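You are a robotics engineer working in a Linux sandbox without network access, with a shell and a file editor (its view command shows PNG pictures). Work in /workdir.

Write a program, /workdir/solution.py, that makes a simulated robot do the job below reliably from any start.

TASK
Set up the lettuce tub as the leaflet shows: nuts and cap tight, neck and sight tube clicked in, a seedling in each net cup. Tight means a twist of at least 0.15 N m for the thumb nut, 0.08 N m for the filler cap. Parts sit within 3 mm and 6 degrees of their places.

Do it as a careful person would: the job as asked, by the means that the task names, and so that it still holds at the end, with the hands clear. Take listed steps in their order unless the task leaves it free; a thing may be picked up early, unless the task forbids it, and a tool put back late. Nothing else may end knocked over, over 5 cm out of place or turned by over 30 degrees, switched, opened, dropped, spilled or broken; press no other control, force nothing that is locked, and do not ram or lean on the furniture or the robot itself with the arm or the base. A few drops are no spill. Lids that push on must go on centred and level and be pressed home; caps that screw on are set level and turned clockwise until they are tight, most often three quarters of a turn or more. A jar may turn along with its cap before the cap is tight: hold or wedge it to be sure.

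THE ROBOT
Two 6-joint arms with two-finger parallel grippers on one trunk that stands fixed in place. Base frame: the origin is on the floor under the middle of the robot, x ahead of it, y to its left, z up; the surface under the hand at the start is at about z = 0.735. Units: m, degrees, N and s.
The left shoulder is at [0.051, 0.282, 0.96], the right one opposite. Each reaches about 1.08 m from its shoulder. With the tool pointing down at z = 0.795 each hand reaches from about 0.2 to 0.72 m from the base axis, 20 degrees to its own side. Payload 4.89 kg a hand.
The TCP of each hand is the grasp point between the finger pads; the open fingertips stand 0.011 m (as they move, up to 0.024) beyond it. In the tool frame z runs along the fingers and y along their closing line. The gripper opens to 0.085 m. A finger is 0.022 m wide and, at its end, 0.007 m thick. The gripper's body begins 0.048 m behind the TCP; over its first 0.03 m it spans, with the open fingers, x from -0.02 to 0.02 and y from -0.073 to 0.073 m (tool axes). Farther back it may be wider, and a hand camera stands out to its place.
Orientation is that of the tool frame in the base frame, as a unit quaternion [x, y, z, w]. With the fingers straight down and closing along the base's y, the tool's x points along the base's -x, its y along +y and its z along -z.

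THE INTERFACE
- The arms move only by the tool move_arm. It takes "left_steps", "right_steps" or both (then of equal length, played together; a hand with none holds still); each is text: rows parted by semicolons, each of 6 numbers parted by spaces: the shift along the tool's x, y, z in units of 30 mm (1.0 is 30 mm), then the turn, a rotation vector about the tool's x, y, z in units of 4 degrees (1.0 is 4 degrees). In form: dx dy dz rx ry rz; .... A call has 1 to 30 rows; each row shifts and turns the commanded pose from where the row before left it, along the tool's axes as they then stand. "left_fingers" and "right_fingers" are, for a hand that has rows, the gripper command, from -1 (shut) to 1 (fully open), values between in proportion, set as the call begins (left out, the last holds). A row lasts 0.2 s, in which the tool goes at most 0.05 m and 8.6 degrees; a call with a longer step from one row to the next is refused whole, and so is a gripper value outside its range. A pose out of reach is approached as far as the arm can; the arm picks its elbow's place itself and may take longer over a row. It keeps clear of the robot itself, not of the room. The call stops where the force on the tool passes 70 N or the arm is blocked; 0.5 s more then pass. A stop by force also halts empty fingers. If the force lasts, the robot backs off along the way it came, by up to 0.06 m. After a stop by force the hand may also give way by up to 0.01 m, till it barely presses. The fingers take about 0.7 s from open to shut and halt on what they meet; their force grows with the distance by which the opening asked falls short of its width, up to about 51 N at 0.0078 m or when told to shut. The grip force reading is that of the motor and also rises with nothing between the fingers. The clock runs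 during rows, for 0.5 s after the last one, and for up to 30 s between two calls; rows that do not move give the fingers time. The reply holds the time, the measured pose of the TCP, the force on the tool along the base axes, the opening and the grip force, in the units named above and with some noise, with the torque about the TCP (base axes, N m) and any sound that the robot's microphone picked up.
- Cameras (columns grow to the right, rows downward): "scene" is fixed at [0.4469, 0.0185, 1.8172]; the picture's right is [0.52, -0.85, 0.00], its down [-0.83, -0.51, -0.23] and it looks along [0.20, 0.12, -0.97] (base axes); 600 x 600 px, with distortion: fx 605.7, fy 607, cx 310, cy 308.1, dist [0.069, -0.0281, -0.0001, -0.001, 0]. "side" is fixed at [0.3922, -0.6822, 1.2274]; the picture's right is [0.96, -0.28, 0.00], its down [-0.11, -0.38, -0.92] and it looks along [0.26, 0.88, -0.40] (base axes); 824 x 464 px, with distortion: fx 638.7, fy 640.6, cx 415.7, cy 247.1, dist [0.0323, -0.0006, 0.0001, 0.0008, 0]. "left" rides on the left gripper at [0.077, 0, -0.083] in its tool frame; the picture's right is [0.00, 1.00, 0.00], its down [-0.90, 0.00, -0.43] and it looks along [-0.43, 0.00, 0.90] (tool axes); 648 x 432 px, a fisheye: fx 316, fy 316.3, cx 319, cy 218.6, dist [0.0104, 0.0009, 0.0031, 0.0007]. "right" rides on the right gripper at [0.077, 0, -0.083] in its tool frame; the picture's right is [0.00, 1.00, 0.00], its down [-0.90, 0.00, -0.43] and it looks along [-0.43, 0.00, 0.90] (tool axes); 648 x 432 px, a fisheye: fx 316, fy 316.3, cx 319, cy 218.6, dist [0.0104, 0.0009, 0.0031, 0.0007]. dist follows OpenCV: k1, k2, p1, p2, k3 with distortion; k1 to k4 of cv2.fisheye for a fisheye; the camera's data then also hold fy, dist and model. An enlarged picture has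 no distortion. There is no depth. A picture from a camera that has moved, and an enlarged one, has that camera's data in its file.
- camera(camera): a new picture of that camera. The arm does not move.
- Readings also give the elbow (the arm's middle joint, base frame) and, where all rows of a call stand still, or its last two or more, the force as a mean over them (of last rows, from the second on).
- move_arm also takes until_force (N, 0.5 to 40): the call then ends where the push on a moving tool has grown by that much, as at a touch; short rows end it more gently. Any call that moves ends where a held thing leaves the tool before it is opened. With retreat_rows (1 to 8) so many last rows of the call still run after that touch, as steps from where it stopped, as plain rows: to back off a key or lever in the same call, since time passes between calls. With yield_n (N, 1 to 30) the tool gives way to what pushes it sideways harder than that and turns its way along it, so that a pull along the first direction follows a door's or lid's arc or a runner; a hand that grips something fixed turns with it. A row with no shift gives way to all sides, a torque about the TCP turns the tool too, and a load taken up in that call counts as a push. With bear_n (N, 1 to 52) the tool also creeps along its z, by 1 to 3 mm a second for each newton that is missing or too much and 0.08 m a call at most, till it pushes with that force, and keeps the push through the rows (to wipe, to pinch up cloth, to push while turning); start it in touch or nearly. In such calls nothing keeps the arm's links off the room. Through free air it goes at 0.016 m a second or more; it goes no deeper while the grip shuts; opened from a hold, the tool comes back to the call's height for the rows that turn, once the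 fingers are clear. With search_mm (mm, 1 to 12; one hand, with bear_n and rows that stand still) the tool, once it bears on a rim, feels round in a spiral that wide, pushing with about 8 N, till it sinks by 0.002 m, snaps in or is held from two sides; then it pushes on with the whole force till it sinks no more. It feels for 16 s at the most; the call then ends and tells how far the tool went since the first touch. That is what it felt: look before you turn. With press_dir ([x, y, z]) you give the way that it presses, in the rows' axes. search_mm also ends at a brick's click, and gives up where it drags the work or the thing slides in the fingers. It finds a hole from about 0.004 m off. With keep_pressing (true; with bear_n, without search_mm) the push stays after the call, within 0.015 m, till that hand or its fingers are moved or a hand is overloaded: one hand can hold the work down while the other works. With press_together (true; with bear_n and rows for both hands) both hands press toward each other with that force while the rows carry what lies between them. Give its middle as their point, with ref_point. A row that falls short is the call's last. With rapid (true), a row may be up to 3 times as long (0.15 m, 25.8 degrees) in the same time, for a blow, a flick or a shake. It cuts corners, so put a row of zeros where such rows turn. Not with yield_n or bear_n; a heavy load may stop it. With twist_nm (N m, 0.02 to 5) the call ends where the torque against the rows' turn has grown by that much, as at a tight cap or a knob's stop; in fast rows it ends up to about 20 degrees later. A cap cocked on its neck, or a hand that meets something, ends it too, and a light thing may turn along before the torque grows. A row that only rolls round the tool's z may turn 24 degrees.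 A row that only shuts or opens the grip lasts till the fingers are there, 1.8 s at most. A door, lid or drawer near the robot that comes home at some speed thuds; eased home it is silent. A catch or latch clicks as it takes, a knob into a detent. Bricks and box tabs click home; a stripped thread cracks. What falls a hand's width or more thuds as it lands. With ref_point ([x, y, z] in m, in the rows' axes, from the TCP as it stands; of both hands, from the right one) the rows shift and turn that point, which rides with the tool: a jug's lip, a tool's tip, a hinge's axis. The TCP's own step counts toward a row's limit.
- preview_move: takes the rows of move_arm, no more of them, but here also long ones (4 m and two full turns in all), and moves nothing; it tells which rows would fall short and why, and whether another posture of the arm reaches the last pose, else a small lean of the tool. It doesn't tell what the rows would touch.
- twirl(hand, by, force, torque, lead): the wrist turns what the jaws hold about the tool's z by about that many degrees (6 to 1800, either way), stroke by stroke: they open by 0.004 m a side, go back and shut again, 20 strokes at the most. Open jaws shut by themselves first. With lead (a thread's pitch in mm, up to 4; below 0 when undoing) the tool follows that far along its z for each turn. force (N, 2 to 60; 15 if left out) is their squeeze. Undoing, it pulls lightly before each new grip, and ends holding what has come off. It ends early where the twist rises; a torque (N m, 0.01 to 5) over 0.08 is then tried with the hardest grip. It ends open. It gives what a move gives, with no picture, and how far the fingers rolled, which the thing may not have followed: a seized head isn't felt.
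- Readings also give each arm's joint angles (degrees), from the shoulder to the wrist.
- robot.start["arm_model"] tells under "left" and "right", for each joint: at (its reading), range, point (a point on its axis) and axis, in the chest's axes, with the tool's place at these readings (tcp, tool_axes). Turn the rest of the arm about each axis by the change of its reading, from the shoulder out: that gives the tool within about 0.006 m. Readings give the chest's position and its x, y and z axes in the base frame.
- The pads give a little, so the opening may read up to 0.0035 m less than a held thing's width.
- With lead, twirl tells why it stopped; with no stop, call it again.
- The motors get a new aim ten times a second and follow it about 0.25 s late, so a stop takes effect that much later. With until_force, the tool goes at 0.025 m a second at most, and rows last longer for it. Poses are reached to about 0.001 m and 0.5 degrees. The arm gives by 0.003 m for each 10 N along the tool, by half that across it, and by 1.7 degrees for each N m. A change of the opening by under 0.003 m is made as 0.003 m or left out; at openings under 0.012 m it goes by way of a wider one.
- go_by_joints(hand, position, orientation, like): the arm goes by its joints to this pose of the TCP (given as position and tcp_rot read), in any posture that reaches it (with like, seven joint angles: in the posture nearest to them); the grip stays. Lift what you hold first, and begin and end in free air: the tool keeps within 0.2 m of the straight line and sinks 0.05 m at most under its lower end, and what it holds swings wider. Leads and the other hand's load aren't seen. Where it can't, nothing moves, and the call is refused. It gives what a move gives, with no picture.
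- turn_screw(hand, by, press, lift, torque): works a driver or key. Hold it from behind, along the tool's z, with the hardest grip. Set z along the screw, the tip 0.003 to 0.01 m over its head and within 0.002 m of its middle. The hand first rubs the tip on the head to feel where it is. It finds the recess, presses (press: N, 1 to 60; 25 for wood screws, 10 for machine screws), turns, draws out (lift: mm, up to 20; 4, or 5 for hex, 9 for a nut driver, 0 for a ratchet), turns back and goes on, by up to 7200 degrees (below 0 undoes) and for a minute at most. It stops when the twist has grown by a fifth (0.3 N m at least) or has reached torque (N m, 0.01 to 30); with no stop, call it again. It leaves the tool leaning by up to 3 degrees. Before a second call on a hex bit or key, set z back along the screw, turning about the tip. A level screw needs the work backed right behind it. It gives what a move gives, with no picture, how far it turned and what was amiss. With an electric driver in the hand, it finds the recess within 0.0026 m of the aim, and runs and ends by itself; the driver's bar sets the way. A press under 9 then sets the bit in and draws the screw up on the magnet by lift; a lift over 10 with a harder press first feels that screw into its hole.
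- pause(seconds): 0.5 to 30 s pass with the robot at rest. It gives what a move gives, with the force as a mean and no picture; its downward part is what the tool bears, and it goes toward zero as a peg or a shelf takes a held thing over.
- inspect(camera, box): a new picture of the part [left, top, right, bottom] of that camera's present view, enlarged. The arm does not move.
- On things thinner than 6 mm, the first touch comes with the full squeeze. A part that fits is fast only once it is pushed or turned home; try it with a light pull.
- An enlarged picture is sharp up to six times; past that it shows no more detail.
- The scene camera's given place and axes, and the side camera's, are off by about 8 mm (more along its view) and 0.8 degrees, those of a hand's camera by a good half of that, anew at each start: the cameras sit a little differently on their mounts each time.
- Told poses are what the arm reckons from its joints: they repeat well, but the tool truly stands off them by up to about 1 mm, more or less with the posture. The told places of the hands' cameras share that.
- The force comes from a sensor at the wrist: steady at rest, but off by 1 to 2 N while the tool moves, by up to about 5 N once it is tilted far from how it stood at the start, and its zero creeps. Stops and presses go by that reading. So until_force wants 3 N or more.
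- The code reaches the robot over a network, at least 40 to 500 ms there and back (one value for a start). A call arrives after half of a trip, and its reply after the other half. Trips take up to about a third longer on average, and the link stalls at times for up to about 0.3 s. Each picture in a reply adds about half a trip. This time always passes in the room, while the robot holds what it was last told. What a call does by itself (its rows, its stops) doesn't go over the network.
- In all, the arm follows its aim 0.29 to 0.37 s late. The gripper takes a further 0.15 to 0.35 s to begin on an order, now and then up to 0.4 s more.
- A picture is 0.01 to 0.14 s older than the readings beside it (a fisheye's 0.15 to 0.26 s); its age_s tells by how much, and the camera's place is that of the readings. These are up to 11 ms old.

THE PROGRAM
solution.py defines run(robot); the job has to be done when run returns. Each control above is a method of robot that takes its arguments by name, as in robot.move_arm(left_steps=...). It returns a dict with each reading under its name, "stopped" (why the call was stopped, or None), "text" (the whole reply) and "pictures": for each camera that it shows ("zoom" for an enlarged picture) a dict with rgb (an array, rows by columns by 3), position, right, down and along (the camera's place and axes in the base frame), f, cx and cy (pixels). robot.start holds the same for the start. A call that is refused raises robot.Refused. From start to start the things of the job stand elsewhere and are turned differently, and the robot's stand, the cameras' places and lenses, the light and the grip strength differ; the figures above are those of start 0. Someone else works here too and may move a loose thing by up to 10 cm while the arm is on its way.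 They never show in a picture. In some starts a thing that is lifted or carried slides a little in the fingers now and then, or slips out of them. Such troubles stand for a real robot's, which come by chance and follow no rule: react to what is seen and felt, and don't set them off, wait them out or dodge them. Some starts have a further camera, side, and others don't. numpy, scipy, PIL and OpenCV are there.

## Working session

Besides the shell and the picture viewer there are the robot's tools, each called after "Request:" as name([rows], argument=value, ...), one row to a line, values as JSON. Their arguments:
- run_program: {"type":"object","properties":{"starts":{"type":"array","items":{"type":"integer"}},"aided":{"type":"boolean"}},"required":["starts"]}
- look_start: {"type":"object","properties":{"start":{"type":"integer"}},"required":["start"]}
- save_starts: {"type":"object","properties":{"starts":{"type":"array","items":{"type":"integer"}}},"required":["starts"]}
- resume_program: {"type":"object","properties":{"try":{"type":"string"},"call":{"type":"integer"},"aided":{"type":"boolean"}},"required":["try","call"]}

Start 0 reads:
clock: 0.0
left_position: [0.6673, 0.2484, 1.0338]
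left_tcp_rot: [0.0, 1.0, 0.0, 0.0]
left_ft_force: [0.0, 0.0, 0.0]
left_wrist_torque: [0.0, 0.0, 0.0]
left_gripper_width: 0.0853
left_grasp_force: 0.1
left_joint angles: [3.5, 18.4, 0.0, 84.4, 102.9, 90.0, 3.5]
left_elbow: [0.194, 0.4051, 1.3629]
right_position: [0.6333, -0.2922, 1.0889]
right_tcp_rot: [0.0, 1.0, 0.0, 0.0]
right_ft_force: [0.0, 0.0, 0.0]
right_wrist_torque: [0.0, 0.0, 0.0]
right_gripper_width: 0.0853
right_grasp_force: 0.1
right_joint angles: [-0.6, 11.2, 0.0, 85.5, 96.7, 90.0, -0.6]
right_elbow: [0.1432, -0.4139, 1.377]
chest position: [-0.0001, 0.0001, 0.96]
chest axes: [[1.0, -0.0002, 0.0], [0.0002, 1.0, 0.0], [0.0, 0.0, 1.0]]
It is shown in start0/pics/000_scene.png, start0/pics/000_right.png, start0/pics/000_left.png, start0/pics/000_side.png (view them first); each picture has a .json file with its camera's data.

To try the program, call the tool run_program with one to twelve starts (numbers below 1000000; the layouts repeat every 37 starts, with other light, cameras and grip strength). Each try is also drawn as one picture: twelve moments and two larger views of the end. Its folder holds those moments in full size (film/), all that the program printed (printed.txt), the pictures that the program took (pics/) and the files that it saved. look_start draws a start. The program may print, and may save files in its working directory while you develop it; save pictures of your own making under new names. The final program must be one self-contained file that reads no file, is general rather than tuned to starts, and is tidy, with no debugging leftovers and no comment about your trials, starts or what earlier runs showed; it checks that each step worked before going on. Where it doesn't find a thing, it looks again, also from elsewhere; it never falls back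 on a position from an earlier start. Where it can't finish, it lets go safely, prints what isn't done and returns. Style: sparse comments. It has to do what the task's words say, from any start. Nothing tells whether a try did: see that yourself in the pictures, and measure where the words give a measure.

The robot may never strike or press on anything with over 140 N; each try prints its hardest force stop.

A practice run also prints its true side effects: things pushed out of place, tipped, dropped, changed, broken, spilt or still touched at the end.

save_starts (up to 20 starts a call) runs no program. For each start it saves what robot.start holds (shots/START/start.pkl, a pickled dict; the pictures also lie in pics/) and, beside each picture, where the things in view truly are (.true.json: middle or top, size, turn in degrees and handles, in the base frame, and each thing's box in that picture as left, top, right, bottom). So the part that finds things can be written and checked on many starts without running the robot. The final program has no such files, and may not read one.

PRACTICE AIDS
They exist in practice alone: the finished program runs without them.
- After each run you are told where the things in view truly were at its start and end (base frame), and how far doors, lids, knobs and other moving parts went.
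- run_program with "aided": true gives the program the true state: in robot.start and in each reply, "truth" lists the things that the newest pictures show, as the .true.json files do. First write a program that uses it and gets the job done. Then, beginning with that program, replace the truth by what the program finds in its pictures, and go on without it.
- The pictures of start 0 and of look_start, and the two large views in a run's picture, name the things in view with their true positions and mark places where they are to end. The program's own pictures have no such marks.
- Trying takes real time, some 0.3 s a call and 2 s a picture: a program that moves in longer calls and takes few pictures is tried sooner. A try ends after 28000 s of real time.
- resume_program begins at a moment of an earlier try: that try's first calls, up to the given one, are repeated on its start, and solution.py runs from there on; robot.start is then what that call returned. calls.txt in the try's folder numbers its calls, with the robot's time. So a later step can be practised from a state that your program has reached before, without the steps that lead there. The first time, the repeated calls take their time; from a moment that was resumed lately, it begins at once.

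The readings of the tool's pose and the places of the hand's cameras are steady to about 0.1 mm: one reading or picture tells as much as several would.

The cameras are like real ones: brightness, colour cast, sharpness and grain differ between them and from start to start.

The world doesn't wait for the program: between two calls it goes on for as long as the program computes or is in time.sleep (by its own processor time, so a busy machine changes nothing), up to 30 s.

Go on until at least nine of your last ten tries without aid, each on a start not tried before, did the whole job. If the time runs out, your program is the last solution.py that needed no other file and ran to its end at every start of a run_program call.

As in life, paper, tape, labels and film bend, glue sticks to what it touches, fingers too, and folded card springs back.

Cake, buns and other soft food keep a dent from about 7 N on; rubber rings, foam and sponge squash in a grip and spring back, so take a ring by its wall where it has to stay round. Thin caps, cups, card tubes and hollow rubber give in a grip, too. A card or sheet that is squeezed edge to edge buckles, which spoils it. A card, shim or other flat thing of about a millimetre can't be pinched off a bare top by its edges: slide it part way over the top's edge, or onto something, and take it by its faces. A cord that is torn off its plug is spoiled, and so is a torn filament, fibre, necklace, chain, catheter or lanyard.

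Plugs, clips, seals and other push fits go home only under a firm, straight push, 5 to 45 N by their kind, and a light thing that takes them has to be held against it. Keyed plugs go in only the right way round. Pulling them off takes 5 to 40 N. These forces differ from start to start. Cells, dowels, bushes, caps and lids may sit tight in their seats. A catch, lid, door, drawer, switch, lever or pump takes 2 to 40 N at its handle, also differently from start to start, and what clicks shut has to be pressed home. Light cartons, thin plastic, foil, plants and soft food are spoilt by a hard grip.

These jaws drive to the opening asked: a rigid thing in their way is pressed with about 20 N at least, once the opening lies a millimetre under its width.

```bash
cd /workdir; ls -laR . | head -50; nproc; free -g; python3 -c "import cv2, scipy, numpy, sys; print(cv2.__version__, scipy.__version__, numpy.__version__, sys.version)"
```

```text
.:
total 16
drwxr-xr-x  4 agent agent 4096 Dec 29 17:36 .
drwxr-xr-x 22 root  root  4096 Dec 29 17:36 ..
drwxr-xr-x  2 agent agent 4096 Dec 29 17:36 pics
drwxr-xr-x  3 agent agent 4096 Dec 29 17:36 start0

./pics:
total 8
drwxr-xr-x 2 agent agent 4096 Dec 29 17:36 .
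drwxr-xr-x 4 agent agent 4096 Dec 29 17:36 ..

./start0:
total 12
drwxr-xr-x 3 agent agent 4096 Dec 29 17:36 .
drwxr-xr-x 4 agent agent 4096 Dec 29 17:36 ..
drwxr-xr-x 2 agent agent 4096 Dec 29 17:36 pics

./start0/pics:
total 2004
drwxr-xr-x 2 agent agent   4096 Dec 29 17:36 .
drwxr-xr-x 3 agent agent   4096 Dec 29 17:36 ..
-rw-r--r-- 1 agent agent    267 Jan  1  1970 000_left.json
-rw-r--r-- 1 agent agent 428808 Jan  1  1970 000_left.png
-rw-r--r-- 1 agent agent    271 Jan  1  1970 000_right.json
-rw-r--r-- 1 agent agent 385335 Jan  1  1970 000_right.png
-rw-r--r-- 1 agent agent    276 Jan  1  1970 000_scene.json
-rw-r--r-- 1 agent agent 603282 Jan  1  1970 000_scene.png
-rw-r--r-- 1 agent agent    276 Jan  1  1970 000_side.json
-rw-r--r-- 1 agent agent 598496 Jan  1  1970 000_side.png
2
               total        used        free      shared  buff/cache   available
Mem:               3           0           3           0           0           3
Swap:              0           0           0
4.12.0 1.16.1 2.3.5 3.13.15 (main, Aug  5 2026, 12:25:43) [GCC 15.3.0]
```

View /workdir/start0/pics/000_scene.png

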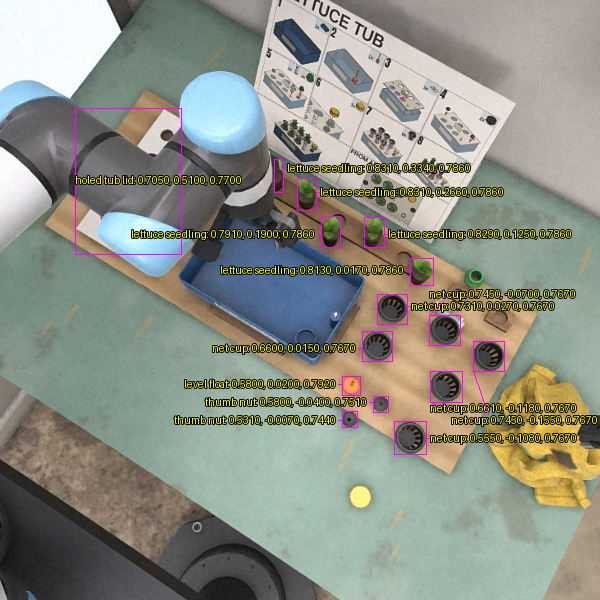

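View /workdir/start0/pics/000_right.png

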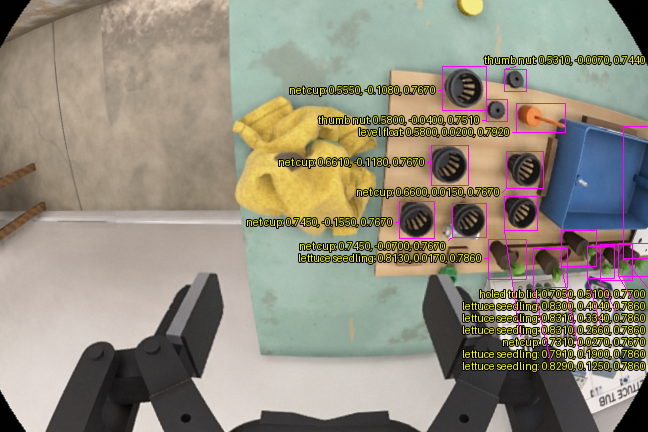

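View /workdir/start0/pics/000_left.png

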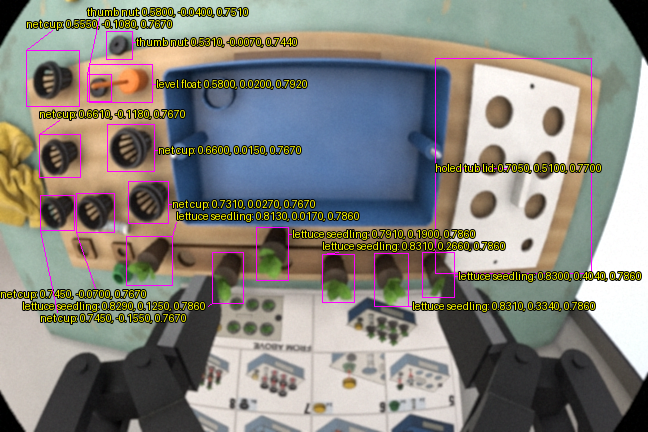

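View /workdir/start0/pics/000_side.png

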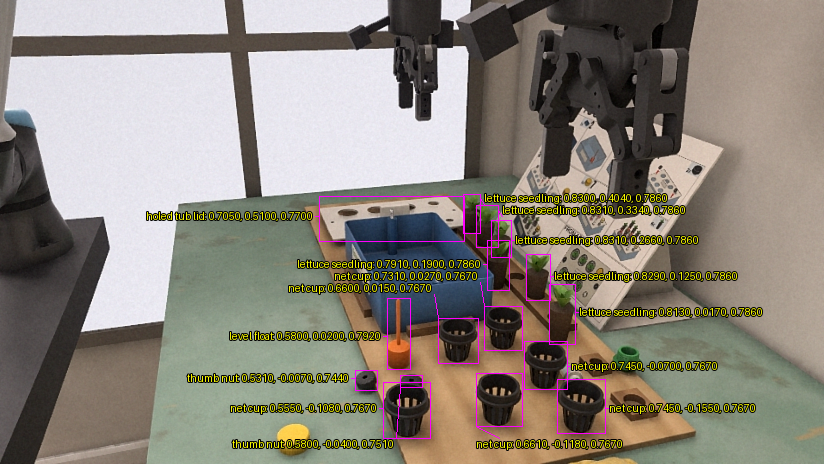

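Request:
save_starts(starts=[0,1,2,3,4,5,6,7,8,9,10,11])

```text
shots/0: start.pkl, pics/000_scene.true.json, pics/000_right.true.json, pics/000_left.true.json, pics/000_side.true.json
shots/1: start.pkl, pics/000_scene.true.json, pics/000_right.true.json, pics/000_left.true.json, pics/000_side.true.json
shots/2: start.pkl, pics/000_scene.true.json, pics/000_right.true.json, pics/000_left.true.json, pics/000_side.true.json
shots/3: start.pkl, pics/000_scene.true.json, pics/000_right.true.json, pics/000_left.true.json, pics/000_side.true.json
shots/4: start.pkl, pics/000_scene.true.json, pics/000_right.true.json, pics/000_left.true.json, pics/000_side.true.json
shots/5: start.pkl, pics/000_scene.true.json, pics/000_right.true.json, pics/000_left.true.json, pics/000_side.true.json
shots/6: start.pkl, pics/000_scene.true.json, pics/000_right.true.json, pics/000_left.true.json, pics/000_side.true.json
shots/7: start.pkl, pics/000_scene.true.json, pics/000_right.true.json, pics/000_left.true.json, pics/000_side.true.json
shots/8: start.pkl, pics/000_scene.true.json, pics/000_right.true.json, pics/000_left.true.json, pics/000_side.true.json
shots/9: start.pkl, pics/000_scene.true.json, pics/000_right.true.json, pics/000_left.true.json, pics/000_side.true.json
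shots/10: start.pkl, pics/000_scene.true.json, pics/000_right.true.json, pics/000_left.true.json, pics/000_side.true.json
shots/11: start.pkl, pics/000_scene.true.json, pics/000_right.true.json, pics/000_left.true.json, pics/000_side.true.json
```

```bash
cd /workdir; cat start0/pics/*.json
```

```text
{"position": [0.5905, 0.2473, 1.1167], "right": [0.0002, 1.0, 0.0007], "down": [0.9024, -0.0005, 0.431], "along": [0.431, 0.0005, -0.9024], "f": 316.0, "cx": 319.0, "cy": 218.6, "fy": 316.3, "dist": [0.0104, 0.0009, 0.0031, 0.0007], "model": "fisheye", "age_s": 0.17}{"position": [0.5556, -0.2925, 1.1721], "right": [0.0013, 1.0, 0.0009], "down": [0.9026, -0.0015, 0.4305], "along": [0.4305, 0.0003, -0.9026], "f": 316.0, "cx": 319.0, "cy": 218.6, "fy": 316.3, "dist": [0.0104, 0.0009, 0.0031, 0.0007], "model": "fisheye", "age_s": 0.242}{"position": [0.4469, 0.0185, 1.8172], "right": [0.5245, -0.8514, 0.0], "down": [-0.8287, -0.5105, -0.2295], "along": [0.1954, 0.1204, -0.9733], "f": 605.7, "cx": 310.0, "cy": 308.1, "fy": 607.0, "dist": [0.069, -0.0281, -0.0001, -0.001, 0], "model": "radial", "age_s": 0.071}{"position": [0.3922, -0.6822, 1.2274], "right": [0.9597, -0.2811, 0.0], "down": [-0.1117, -0.3814, -0.9176], "along": [0.258, 0.8806, -0.3974], "f": 638.7, "cx": 415.7, "cy": 247.1, "fy": 640.6, "dist": [0.0323, -0.0006, 0.0001, 0.0008, 0], "model": "radial", "age_s": 0.093}
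```

```bash
cd /workdir; ls shots/0 shots/0/pics shots/1/pics; cat shots/0/pics/000_scene.true.json; echo; python3 -c "
import pickle
d=pickle.load(open('shots/0/start.pkl','rb'))
for k,v in d.items():
    if k=='pictures':
        for c,p in v.items(): print(c,{a:(b if a!='rgb' else b.shape) for a,b in p.items()})
    else: print(k,':',v)
"
```

```text
shots/0:
pics
start.pkl

shots/0/pics:
000_left.json
000_left.png
000_left.true.json
000_right.json
000_right.png
000_right.true.json
000_scene.json
000_scene.png
000_scene.true.json
000_side.json
000_side.png
000_side.true.json

shots/1/pics:
000_left.json
000_left.png
000_left.true.json
000_right.json
000_right.png
000_right.true.json
000_scene.json
000_scene.png
000_scene.true.json
000_side.json
000_side.png
000_side.true.json
{"time_s": 0.0, "things": [{"name": "level float", "centre": [0.58, 0.02, 0.792], "size": [0.03, 0.03, 0.097], "yaw": -90.0, "tilt": 0, "foot_top_z": [0.744, 0.841], "box": [342, 376, 360, 395]}, {"name": "holed tub lid", "centre": [0.705, 0.51, 0.77], "size": [0.284, 0.174, 0.028], "yaw": 0.0, "tilt": 0, "foot_top_z": [0.756, 0.784], "box": [75, 108, 181, 254]}, {"name": "net cup", "centre": [0.66, 0.015, 0.767], "size": [0.052, 0.049, 0.046], "yaw": -90.0, "tilt": 0, "foot_top_z": [0.744, 0.79], "box": [362, 331, 392, 361]}, {"name": "lettuce seedling", "centre": [0.83, 0.404, 0.786], "size": [0.041, 0.034, 0.084], "yaw": -90.0, "tilt": 0, "foot_top_z": [0.744, 0.828]}, {"name": "net cup", "centre": [0.661, -0.118, 0.767], "size": [0.052, 0.049, 0.046], "yaw": 124.0, "tilt": 0, "foot_top_z": [0.744, 0.79], "box": [430, 371, 462, 402]}, {"name": "lettuce seedling", "centre": [0.831, 0.334, 0.786], "size": [0.041, 0.034, 0.084], "yaw": -23.0, "tilt": 0, "foot_top_z": [0.744, 0.828], "box": [274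, 159, 283, 192]}, {"name": "net cup", "centre": [0.555, -0.108, 0.767], "size": [0.052, 0.049, 0.046], "yaw": -1.0, "tilt": 0, "foot_top_z": [0.744, 0.79], "box": [394, 421, 426, 454]}, {"name": "lettuce seedling", "centre": [0.831, 0.266, 0.786], "size": [0.041, 0.034, 0.084], "yaw": 44.0, "tilt": 0, "foot_top_z": [0.744, 0.828], "box": [297, 178, 316, 210]}, {"name": "net cup", "centre": [0.731, 0.027, 0.767], "size": [0.052, 0.049, 0.046], "yaw": 25.0, "tilt": 0, "foot_top_z": [0.744, 0.79], "box": [377, 294, 407, 324]}, {"name": "lettuce seedling", "centre": [0.791, 0.19, 0.786], "size": [0.041, 0.034, 0.084], "yaw": 175.0, "tilt": 0, "foot_top_z": [0.744, 0.828], "box": [321, 216, 340, 247]}, {"name": "net cup", "centre": [0.745, -0.07, 0.767], "size": [0.052, 0.049, 0.046], "yaw": -90.0, "tilt": 0, "foot_top_z": [0.744, 0.79], "box": [429, 315, 460, 345]}, {"name": "lettuce seedling", "centre": [0.829, 0.125, 0.786], "size": [0.041, 0.034, 0.084], "yaw": 178.0, "tilt": 0, "foot_top_z": [0.744, 0.828], "box": [364, 217, 384, 247]}, {"name": "net cup", "centre": [0.745, -0.155, 0.767], "size": [0.052, 0.049, 0.046], "yaw": -90.0, "tilt": 0, "foot_top_z": [0.744, 0.79], "box": [473, 341, 504, 371]}, {"name": "lettuce seedling", "centre": [0.813, 0.017, 0.786], "size": [0.041, 0.034, 0.084], "yaw": 58.0, "tilt": 0, "foot_top_z": [0.744, 0.828], "box": [410, 258, 433, 285]}, {"name": "thumb nut", "centre": [0.58, -0.04, 0.751], "size": [0.026, 0.026, 0.015], "yaw": -90.0, "tilt": 0, "foot_top_z": [0.744, 0.759], "box": [373, 396, 388, 412]}, {"name": "thumb nut", "centre": [0.531, -0.007, 0.744], "size": [0.026, 0.026, 0.015], "yaw": 165.0, "tilt": 14, "foot_top_z": [0.733, 0.755], "box": [342, 411, 357, 427]}]}
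stopped : None
text : clock: 0.0
left_position: [0.6673, 0.2484, 1.0338]
left_tcp_rot: [0.0, 1.0, 0.0, 0.0]
left_ft_force: [0.0, 0.0, 0.0]
left_wrist_torque: [0.0, 0.0, 0.0]
left_gripper_width: 0.0853
left_grasp_force: 0.1
left_joint angles: [3.5, 18.4, 0.0, 84.4, 102.9, 90.0, 3.5]
left_elbow: [0.194, 0.4051, 1.3629]
right_position: [0.6333, -0.2922, 1.0889]
right_tcp_rot: [0.0, 1.0, 0.0, 0.0]
right_ft_force: [0.0, 0.0, 0.0]
right_wrist_torque: [0.0, 0.0, 0.0]
right_gripper_width: 0.0853
right_grasp_force: 0.1
right_joint angles: [-0.6, 11.2, 0.0, 85.5, 96.7, 90.0, -0.6]
right_elbow: [0.1432, -0.4139, 1.377]
chest position: [-0.0001, 0.0001, 0.96]
chest axes: [[1.0, -0.0002, 0.0], [0.0002, 1.0, 0.0], [0.0, 0.0, 1.0]]
clock : 0.0
left_position : [0.6673, 0.2484, 1.0338]
left_tcp_rot : [0.0, 1.0, 0.0, 0.0]
left_ft_force : [0.0, 0.0, 0.0]
left_wrist_torque : [0.0, 0.0, 0.0]
left_gripper_width : 0.0853
left_grasp_force : 0.1
left_joint angles : [3.5, 18.4, 0.0, 84.4, 102.9, 90.0, 3.5]
left_elbow : [0.194, 0.4051, 1.3629]
right_position : [0.6333, -0.2922, 1.0889]
right_tcp_rot : [0.0, 1.0, 0.0, 0.0]
right_ft_force : [0.0, 0.0, 0.0]
right_wrist_torque : [0.0, 0.0, 0.0]
right_gripper_width : 0.0853
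right_grasp_force : 0.1
right_joint angles : [-0.6, 11.2, 0.0, 85.5, 96.7, 90.0, -0.6]
right_elbow : [0.1432, -0.4139, 1.377]
chest position : [-0.0001, 0.0001, 0.96]
chest axes : [[1.0, -0.0002, 0.0], [0.0002, 1.0, 0.0], [0.0, 0.0, 1.0]]
scene {'position': array([0.4469, 0.0185, 1.8172]), 'right': array([ 0.5245, -0.8514,  0.    ]), 'down': array([-0.8287, -0.5105, -0.2295]), 'along': array([ 0.1954,  0.1204, -0.9733]), 'f': 605.7, 'cx': 310.0, 'cy': 308.1, 'fy': 607.0, 'dist': array([ 0.069 , -0.0281, -0.0001, -0.001 ,  0.    ]), 'model': 'radial', 'age_s': 0.071, 'rgb': (600, 600, 3)}
right {'position': array([ 0.5556, -0.2925,  1.1721]), 'right': array([1.3e-03, 1.0e+00, 9.0e-04]), 'down': array([ 0.9026, -0.0015,  0.4305]), 'along': array([ 4.305e-01,  3.000e-04, -9.026e-01]), 'f': 316.0, 'cx': 319.0, 'cy': 218.6, 'fy': 316.3, 'dist': array([0.0104, 0.0009, 0.0031, 0.0007]), 'model': 'fisheye', 'age_s': 0.242, 'rgb': (432, 648, 3)}
left {'position': array([0.5905, 0.2473, 1.1167]), 'right': array([2.e-04, 1.e+00, 7.e-04]), 'down': array([ 9.024e-01, -5.000e-04,  4.310e-01]), 'along': array([ 4.310e-01,  5.000e-04, -9.024e-01]), 'f': 316.0, 'cx': 319.0, 'cy': 218.6, 'fy': 316.3, 'dist': array([0.0104, 0.0009, 0.0031, 0.0007]), 'model': 'fisheye', 'age_s': 0.17, 'rgb': (432, 648, 3)}
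side {'position': array([ 0.3922, -0.6822,  1.2274]), 'right': array([ 0.9597, -0.2811,  0.    ]), 'down': array([-0.1117, -0.3814, -0.9176]), 'along': array([ 0.258 ,  0.8806, -0.3974]), 'f': 638.7, 'cx': 415.7, 'cy': 247.1, 'fy': 640.6, 'dist': array([ 0.0323, -0.0006,  0.0001,  0.0008,  0.    ]), 'model': 'radial', 'age_s': 0.093, 'rgb': (464, 824, 3)}
arm_model : {'left': {'at': [3.51, 18.44, 0.0, 84.42, 102.88, 89.98, 3.55], 'range': [[-170.0, 170.0], [-95.0, 112.0], [0.0, 0.0], [2.0, 164.0], [-66.0, 273.0], [-170.0, 170.0], [-175.0, 175.0]], 'point': [[0.06, 0.42, 0.0], [0.0515, 0.2823, 0.0], [0.0515, 0.2823, 0.0], [0.1938, 0.4048, 0.4032], [0.5752, 0.3814, 0.3159], [0.5674, 0.2546, 0.3159], [0.6673, 0.2484, 0.2159]], 'axis': [[0.0, 0.0, -1.0], [0.0613, 0.9981, 0.0], [0.0, 0.0, 0.0], [0.0613, 0.9981, 0.0], [-0.0613, -0.9981, 0.0], [0.9981, -0.0613, 0.0002], [-0.0002, 0.0003, 1.0]], 'slides': [False, False, False, False, False, False, False], 'tcp': [0.6673, 0.2484, 0.0738], 'tool_axes': [[-1.0, -0.0007, -0.0002], [-0.0007, 1.0, -0.0003], [0.0002, -0.0003, -1.0]]}, 'right': {'at': [-0.61, 11.24, 0.0, 85.51, 96.74, 90.0, -0.59], 'range': [[-170.0, 170.0], [-95.0, 112.0], [0.0, 0.0], [2.0, 164.0], [-66.0, 273.0], [-170.0, 170.0], [-175.0, 175.0]], 'point': [[0.06, -0.42, 0.0], [0.0615, -0.282, 0.0], [0.0615, -0.282, 0.0], [0.1429, -0.4139, 0.4169], [0.5321, -0.418, 0.3708], [0.5335, -0.291, 0.3708], [0.6335, -0.2921, 0.2708]], 'axis': [[0.0, 0.0, 1.0], [0.0106, 0.9999, 0.0], [0.0, 0.0, 0.0], [0.0106, 0.9999, 0.0], [-0.0106, -0.9999, 0.0], [-0.9999, 0.0106, 0.0001], [-0.0001, 0.0, -1.0]], 'slides': [False, False, False, False, False, False, False], 'tcp': [0.6335, -0.2921, 0.1287], 'tool_axes': [[-1.0, 0.0003, 0.0001], [0.0003, 1.0, 0.0], [-0.0001, 0.0, -1.0]]}}
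```

```bash
cd /workdir; cat > solution.py <<'EOF'
import numpy as np
def run(robot):
    print([m for m in dir(robot) if not m.startswith('_')])
    print(robot.start.get('truth'))
    r = robot.move_arm(left_steps="1 1 -1 0 0 0;"*5+"1 1 0 0 0 0;"*4+"1 1 0 0 0 0")
    print(r['text']); print(r.keys(), r['pictures'].keys())
    robot.camera(camera='scene')
    for box in ([240,0,520,240],[250,0,400,110],[370,50,520,160],[240,70,390,180],[340,120,490,240],[400,240,540,380],[320,280,470,520],[160,200,380,380],[40,80,240,280]):
        r = robot.inspect(camera='scene', box=box)
        print(r['text']); print({k:(v if k!='rgb' else v.shape) for k,v in r['pictures']['zoom'].items()})
    for box in ([500,300,700,464],[270,280,470,464],[300,180,520,340]):
        r = robot.inspect(camera='side', box=box)
EOF
```

```text
(no output)
```

Request:
run_program(starts=[0], aided=true)

```text
start 0: the program crashed; ended at 0 s after 1 calls; force stops 0; side effects: none; picture: runs/002_start0/film.png
truly, at the start (base frame, m): level float middle [0.58, 0.02, 0.792], turned -90.0 degrees; holed tub lid middle [0.705, 0.51, 0.77], turned 0.0 degrees; net cup middle [0.66, 0.015, 0.767], turned -90.0 degrees; lettuce seedling middle [0.83, 0.404, 0.786], turned -90.0 degrees; net cup middle [0.661, -0.118, 0.767], turned 124.0 degrees; lettuce seedling middle [0.831, 0.334, 0.786], turned -23.0 degrees; net cup middle [0.555, -0.108, 0.767], turned -1.0 degrees; lettuce seedling middle [0.831, 0.266, 0.786], turned 44.0 degrees; net cup middle [0.731, 0.027, 0.767], turned 25.0 degrees; lettuce seedling middle [0.791, 0.19, 0.786], turned 175.0 degrees; net cup middle [0.745, -0.07, 0.767], turned -90.0 degrees; lettuce seedling middle [0.829, 0.125, 0.786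], turned 178.0 degrees; net cup middle [0.745, -0.155, 0.767], turned -90.0 degrees; lettuce seedling middle [0.813, 0.017, 0.786], turned 58.0 degrees; thumb nut middle [0.58, -0.04, 0.751], turned -90.0 degrees; thumb nut middle [0.531, -0.007, 0.744], turned 165.0 degrees
truly, at the end (base frame, m): level float middle [0.58, 0.02, 0.792], turned -90.0 degrees; holed tub lid middle [0.705, 0.51, 0.77], turned 0.0 degrees; net cup middle [0.66, 0.015, 0.767], turned -90.0 degrees; lettuce seedling middle [0.83, 0.404, 0.786], turned -90.0 degrees; net cup middle [0.661, -0.118, 0.767], turned 124.0 degrees; lettuce seedling middle [0.831, 0.334, 0.786], turned -23.0 degrees; net cup middle [0.555, -0.108, 0.767], turned -1.0 degrees; lettuce seedling middle [0.831, 0.266, 0.786], turned 44.0 degrees; net cup middle [0.731, 0.027, 0.767], turned 25.0 degrees; lettuce seedling middle [0.791, 0.19, 0.786], turned 175.0 degrees; net cup middle [0.745, -0.07, 0.767], turned -90.0 degrees; lettuce seedling middle [0.829, 0.125, 0.786], turned 178.0 degrees; net cup middle [0.745, -0.155, 0.767], turned -90.0 degrees; lettuce seedling middle [0.813, 0.017, 0.786], turned 58.0 degrees; thumb nut middle [0.58, -0.04, 0.751], turned -90.0 degrees; thumb nut middle [0.531, -0.007, 0.744], turned 165.0 degrees
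]}, {'name': 'lettuce seedling', 'centre': [0.83, 0.404, 0.786], 'size': [0.041, 0.034, 0.084], 'yaw': -90.0, 'tilt': 0, 'foot_top_z': [0.744, 0.828]}, {'name': 'net cup', 'centre': [0.661, -0.118, 0.767], 'size': [0.052, 0.049, 0.046], 'yaw': 124.0, 'tilt': 0, 'foot_top_z': [0.744, 0.79]}, {'name': 'lettuce seedling', 'centre': [0.831, 0.334, 0.786], 'size': [0.041, 0.034, 0.084], 'yaw': -23.0, 'tilt': 0, 'foot_top_z': [0.744, 0.828]}, {'name': 'net cup', 'centre': [0.555, -0.108, 0.767], 'size': [0.052, 0.049, 0.046], 'yaw': -1.0, 'tilt': 0, 'foot_top_z': [0.744, 0.79]}, {'name': 'lettuce seedling', 'centre': [0.831, 0.266, 0.786], 'size': [0.041, 0.034, 0.084], 'yaw': 44.0, 'tilt': 0, 'foot_top_z': [0.744, 0.828]}, {'name': 'net cup', 'centre': [0.731, 0.027, 0.767], 'size': [0.052, 0.049, 0.046], 'yaw': 25.0, 'tilt': 0, 'foot_top_z': [0.744, 0.79]}, {'name': 'lettuce seedling', 'centre': [0.791, 0.19, 0.786], 'size': [0.041, 0.034, 0.084], 'yaw': 175.0, 'tilt': 0, 'foot_top_z': [0.744, 0.828]}, {'name': 'net cup', 'centre': [0.745, -0.07, 0.767], 'size': [0.052, 0.049, 0.046], 'yaw': -90.0, 'tilt': 0, 'foot_top_z': [0.744, 0.79]}, {'name': 'lettuce seedling', 'centre': [0.829, 0.125, 0.786], 'size': [0.041, 0.034, 0.084], 'yaw': 178.0, 'tilt': 0, 'foot_top_z': [0.744, 0.828]}, {'name': 'net cup', 'centre': [0.745, -0.155, 0.767], 'size': [0.052, 0.049, 0.046], 'yaw': -90.0, 'tilt': 0, 'foot_top_z': [0.744, 0.79]}, {'name': 'lettuce seedling', 'centre': [0.813, 0.017, 0.786], 'size': [0.041, 0.034, 0.084], 'yaw': 58.0, 'tilt': 0, 'foot_top_z': [0.744, 0.828]}, {'name': 'thumb nut', 'centre': [0.58, -0.04, 0.751], 'size': [0.026, 0.026, 0.015], 'yaw': -90.0, 'tilt': 0, 'foot_top_z': [0.744, 0.759]}, {'name': 'thumb nut', 'centre': [0.531, -0.007, 0.744], 'size': [0.026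, 0.026, 0.015], 'yaw': 165.0, 'tilt': 14, 'foot_top_z': [0.733, 0.755]}]
Traceback (most recent call last):
  File "solution.py", line 5, in run
    r = robot.move_arm(left_steps="1 1 -1 0 0 0;"*5+"1 1 0 0 0 0;"*4+"1 1 0 0 0 0")
Refused: row 1 steps farther than a row can; nothing moved
```

```bash
cd /workdir; sed -i 's/"1 1 -1 0 0 0;"\*5+"1 1 0 0 0 0;"\*4+"1 1 0 0 0 0"/"0.9 0.9 -0.7 0 0 0;"*5+"0.9 1 0 0 0 0;"*4+"1 1 0 0 0 0"/; /truth/d' solution.py; cat solution.py | head -5
```

```text
import numpy as np
def run(robot):
    print([m for m in dir(robot) if not m.startswith('_')])
    r = robot.move_arm(left_steps="0.9 0.9 -0.7 0 0 0;"*5+"0.9 1 0 0 0 0;"*4+"1 1 0 0 0 0")
    print(r['text']); print(r.keys(), r['pictures'].keys())
```

Request:
run_program(starts=[0])

```text
start 0: the program ran to its end; ended at 7 s after 14 calls; force stops 0; side effects: none; picture: runs/003_start0/film.png
truly, at the start (base frame, m): level float middle [0.58, 0.02, 0.792], turned -90.0 degrees; holed tub lid middle [0.705, 0.51, 0.77], turned 0.0 degrees; net cup middle [0.66, 0.015, 0.767], turned -90.0 degrees; lettuce seedling middle [0.83, 0.404, 0.786], turned -90.0 degrees; net cup middle [0.661, -0.118, 0.767], turned 124.0 degrees; lettuce seedling middle [0.831, 0.334, 0.786], turned -23.0 degrees; net cup middle [0.555, -0.108, 0.767], turned -1.0 degrees; lettuce seedling middle [0.831, 0.266, 0.786], turned 44.0 degrees; net cup middle [0.731, 0.027, 0.767], turned 25.0 degrees; lettuce seedling middle [0.791, 0.19, 0.786], turned 175.0 degrees; net cup middle [0.745, -0.07, 0.767], turned -90.0 degrees; lettuce seedling middle [0.829, 0.125, 0.786], turned 178.0 degrees; net cup middle [0.745, -0.155, 0.767], turned -90.0 degrees; lettuce seedling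 middle [0.813, 0.017, 0.786], turned 58.0 degrees; thumb nut middle [0.58, -0.04, 0.751], turned -90.0 degrees; thumb nut middle [0.531, -0.007, 0.744], turned 165.0 degrees
truly, at the end (base frame, m): level float middle [0.58, 0.02, 0.792], turned -90.0 degrees; holed tub lid middle [0.705, 0.51, 0.77], turned 0.0 degrees; net cup middle [0.66, 0.015, 0.767], turned -90.0 degrees; lettuce seedling middle [0.83, 0.404, 0.786], turned -90.0 degrees; net cup middle [0.661, -0.118, 0.767], turned 124.0 degrees; lettuce seedling middle [0.831, 0.334, 0.786], turned -23.0 degrees; net cup middle [0.555, -0.108, 0.767], turned -1.0 degrees; lettuce seedling middle [0.831, 0.266, 0.786], turned 44.0 degrees; net cup middle [0.731, 0.027, 0.767], turned 25.0 degrees; lettuce seedling middle [0.791, 0.19, 0.786], turned 175.0 degrees; net cup middle [0.745, -0.07, 0.767], turned -90.0 degrees; lettuce seedling middle [0.829, 0.125, 0.786], turned 178.0 degrees; net cup middle [0.745, -0.155, 0.767], turned -90.0 degrees; lettuce seedling middle [0.813, 0.017, 0.786], turned 58.0 degrees; thumb nut middle [0.58, -0.04, 0.751], turned -90.0 degrees; thumb nut middle [0.531, -0.007, 0.744], turned 165.0 degrees
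1305.7, 'cx': 150.5, 'cy': 660.7, 'age_s': 0.081, 'rgb': (600, 600, 3)}
4.03 times; it has an f, cx and cy of its own
{'position': array([0.4469, 0.0185, 1.8172]), 'right': array([ 0.5245, -0.8514,  0.    ]), 'down': array([-0.8287, -0.5105, -0.2295]), 'along': array([ 0.1954,  0.1204, -0.9733]), 'f': 2442.6, 'cx': 239.6, 'cy': 1236.0, 'age_s': 0.095, 'rgb': (600, 600, 3)}
4.04 times; it has an f, cx and cy of its own
{'position': array([0.4469, 0.0185, 1.8172]), 'right': array([ 0.5245, -0.8514,  0.    ]), 'down': array([-0.8287, -0.5105, -0.2295]), 'along': array([ 0.1954,  0.1204, -0.9733]), 'f': 2448.0, 'cx': -240.3, 'cy': 1109.8, 'age_s': 0.095, 'rgb': (600, 600, 3)}
4.02 times; it has an f, cx and cy of its own
{'position': array([0.4469, 0.0185, 1.8172]), 'right': array([ 0.5245, -0.8514,  0.    ]), 'down': array([-0.8287, -0.5105, -0.2295]), 'along': array([ 0.1954,  0.1204, -0.9733]), 'f': 2432.0, 'cx': 279.8, 'cy': 1027.9, 'age_s': 0.075, 'rgb': (600, 600, 3)}
4.02 times; it has an f, cx and cy of its own
{'position': array([0.4469, 0.0185, 1.8172]), 'right': array([ 0.5245, -0.8514,  0.    ]), 'down': array([-0.8287, -0.5105, -0.2295]), 'along': array([ 0.1954,  0.1204, -0.9733]), 'f': 2436.0, 'cx': -120.1, 'cy': 810.9, 'age_s': 0.078, 'rgb': (600, 600, 3)}
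4.30 times; it has an f, cx and cy of its own
{'position': array([0.4469, 0.0185, 1.8172]), 'right': array([ 0.5245, -0.8514,  0.    ]), 'down': array([-0.8287, -0.5105, -0.2295]), 'along': array([ 0.1954,  0.1204, -0.9733]), 'f': 2606.9, 'cx': -384.5, 'cy': 291.8, 'age_s': 0.091, 'rgb': (600, 600, 3)}
2.52 times; it has an f, cx and cy of its own
{'position': array([0.4469, 0.0185, 1.8172]), 'right': array([ 0.5245, -0.8514,  0.    ]), 'down': array([-0.8287, -0.5105, -0.2295]), 'along': array([ 0.1954,  0.1204, -0.9733]), 'f': 1527.7, 'cx': 86.2, 'cy': 70.7, 'age_s': 0.095, 'rgb': (600, 600, 3)}
2.74 times; it has an f, cx and cy of its own
{'position': array([0.4469, 0.0185, 1.8172]), 'right': array([ 0.5245, -0.8514,  0.    ]), 'down': array([-0.8287, -0.5105, -0.2295]), 'along': array([ 0.1954,  0.1204, -0.9733]), 'f': 1657.8, 'cx': 408.5, 'cy': 349.1, 'age_s': 0.075, 'rgb': (600, 600, 3)}
3.04 times; it has an f, cx and cy of its own
{'position': array([0.4469, 0.0185, 1.8172]), 'right': array([ 0.5245, -0.8514,  0.    ]), 'down': array([-0.8287, -0.5105, -0.2295]), 'along': array([ 0.1954,  0.1204, -0.9733]), 'f': 1838.3, 'cx': 809.1, 'cy': 683.8, 'age_s': 0.088, 'rgb': (600, 600, 3)}
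```

```bash
cd /workdir; ls -R runs/003_start0; head -c 2500 runs/003_start0/printed.txt; cat runs/003_start0/calls.txt
```

```text
runs/003_start0:
calls.txt
film
film.png
pics
printed.txt
solution.py

runs/003_start0/film:
00_0s.png
01_0s.png
02_0s.png
03_3s.png
04_3s.png
05_3s.png
06_3s.png
07_3s.png
08_3s.png
09_7s.png
10_7s.png
11_7s.png

runs/003_start0/pics:
000_left.json
000_left.png
000_right.json
000_right.png
000_scene.json
000_scene.png
000_side.json
000_side.png
002_scene.json
002_scene.png
003_zoom.json
003_zoom.png
004_zoom.json
004_zoom.png
005_zoom.json
005_zoom.png
006_zoom.json
006_zoom.png
007_zoom.json
007_zoom.png
008_zoom.json
008_zoom.png
009_zoom.json
009_zoom.png
010_zoom.json
010_zoom.png
011_zoom.json
011_zoom.png
012_zoom.json
012_zoom.png
013_zoom.json
013_zoom.png
014_zoom.json
014_zoom.png
['Refused', 'start']
clock: 2.9
left_position: [0.394, 0.5327, 1.139]
left_tcp_rot: [0.0, 1.0, -0.001, 0.002]
left_ft_force: [-0.2, 0.0, 0.4]
left_wrist_torque: [0.02, -0.02, 0.0]
left_gripper_width: 0.0853
left_grasp_force: 0.0
left_joint angles: [-41.1, -22.9, 0.0, 108.6, 85.8, 89.8, -41.1]
left_elbow: [-0.0601, 0.3058, 1.351]
right_position: [0.6333, -0.2921, 1.0889]
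right_tcp_rot: [0.0, 1.0, 0.0, 0.0]
right_ft_force: [0.1, -0.1, 0.2]
right_wrist_torque: [0.04, 0.03, 0.0]
right_gripper_width: 0.0853
right_grasp_force: 0.0
right_joint angles: [-0.6, 11.2, 0.0, 85.5, 96.7, 90.0, -0.6]
right_elbow: [0.1432, -0.4139, 1.377]
left joints allow a turn about the tool's z of: [130.0, -210.0]
chest position: [-0.0001, 0.0001, 0.96]
chest axes: [[1.0, 0.0001, 0.0], [-0.0001, 1.0, 0.0], [0.0, 0.0, 1.0]]
dict_keys(['stopped', 'text', 'clock', 'left_position', 'left_tcp_rot', 'left_ft_force', 'left_wrist_torque', 'left_gripper_width', 'left_grasp_force', 'left_joint angles', 'left_elbow', 'right_position', 'right_tcp_rot', 'right_ft_force', 'right_wrist_torque', 'right_gripper_width', 'right_grasp_force', 'right_joint angles', 'right_elbow', "left joints allow a turn about the tool's z of", 'chest position', 'chest axes', 'pictures']) dict_keys([])
2.16 times; it has an f, cx and cy of its own
{'position': array([0.4469, 0.0185, 1.8172]), 'right': array([ 0.5245, -0.8514,  0.    ]), 'down': array([-0.8287, -0.5105, -0.2295]), 'along': array([ 0.1954,  0.1204, -0.9733]), 'f': 1305.7, 'cx': 150.5, 'cy': 660.7, 'age_s': 0.081, 'rgb': (600, 600, 3)}
4.03 times; it has an f, cx and cy of its own
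{'position': array([0.4469, 0.0185, 1.8172]), 'right': array([ 0.5245, -0.8514,  0.    ]), 'down': array([-0.8287, -0.5105, -0.2295]), 'along': array([ 0.1954,  0.1204, -0.9733]), 'f': 2442.6, 'cx': 239.6, 'cy': 1236.0, 'age_s': 0.095, 'rgb': (600, 600, 3)}
4.04 times; it has an f, cx and cy of its own
{'position': array([0.4469, 0.0185, 1.8172]), 'right': array([ 0.5245, -0.8514,  0.    ]), 'down': array([-0.8287, -0.5105, -0.2295]), 'along': array([ 0.1954,  0.1204, -0.9733]), 'f': 2448.0, 'cx': -240.3, 'cy': 1109.8, 'age_s': 0.095, 'rgb': (600, 600, 3)}
4.02 times; it has an f, cx and cy of its own
{'position': array([0.4469, 0.0185, 1.8172]), 'right': array([ 0.5245, -0.8514,  0.    ]), 'down': array([-0.8287, -0.5105, -0.2295]), 'along': array([ 0.1954,  0.1204, -0.9733]), 'f': 2432.0, 'cx': 279.8, 'cy': 1027.9, 'age_s': 0.075, 'rgb': (600, 600, 3)}
4.02 times; it has an f, c1 2.9 s move_arm
2 3.0 s camera
3 3.3 s inspect
4 3.6 s inspect
5 3.9 s inspect
6 4.2 s inspect
7 4.4 s inspect
8 4.7 s inspect
9 5.0 s inspect
10 5.3 s inspect
11 5.5 s inspect
12 5.8 s inspect
13 6.1 s inspect
14 6.4 s inspect
```

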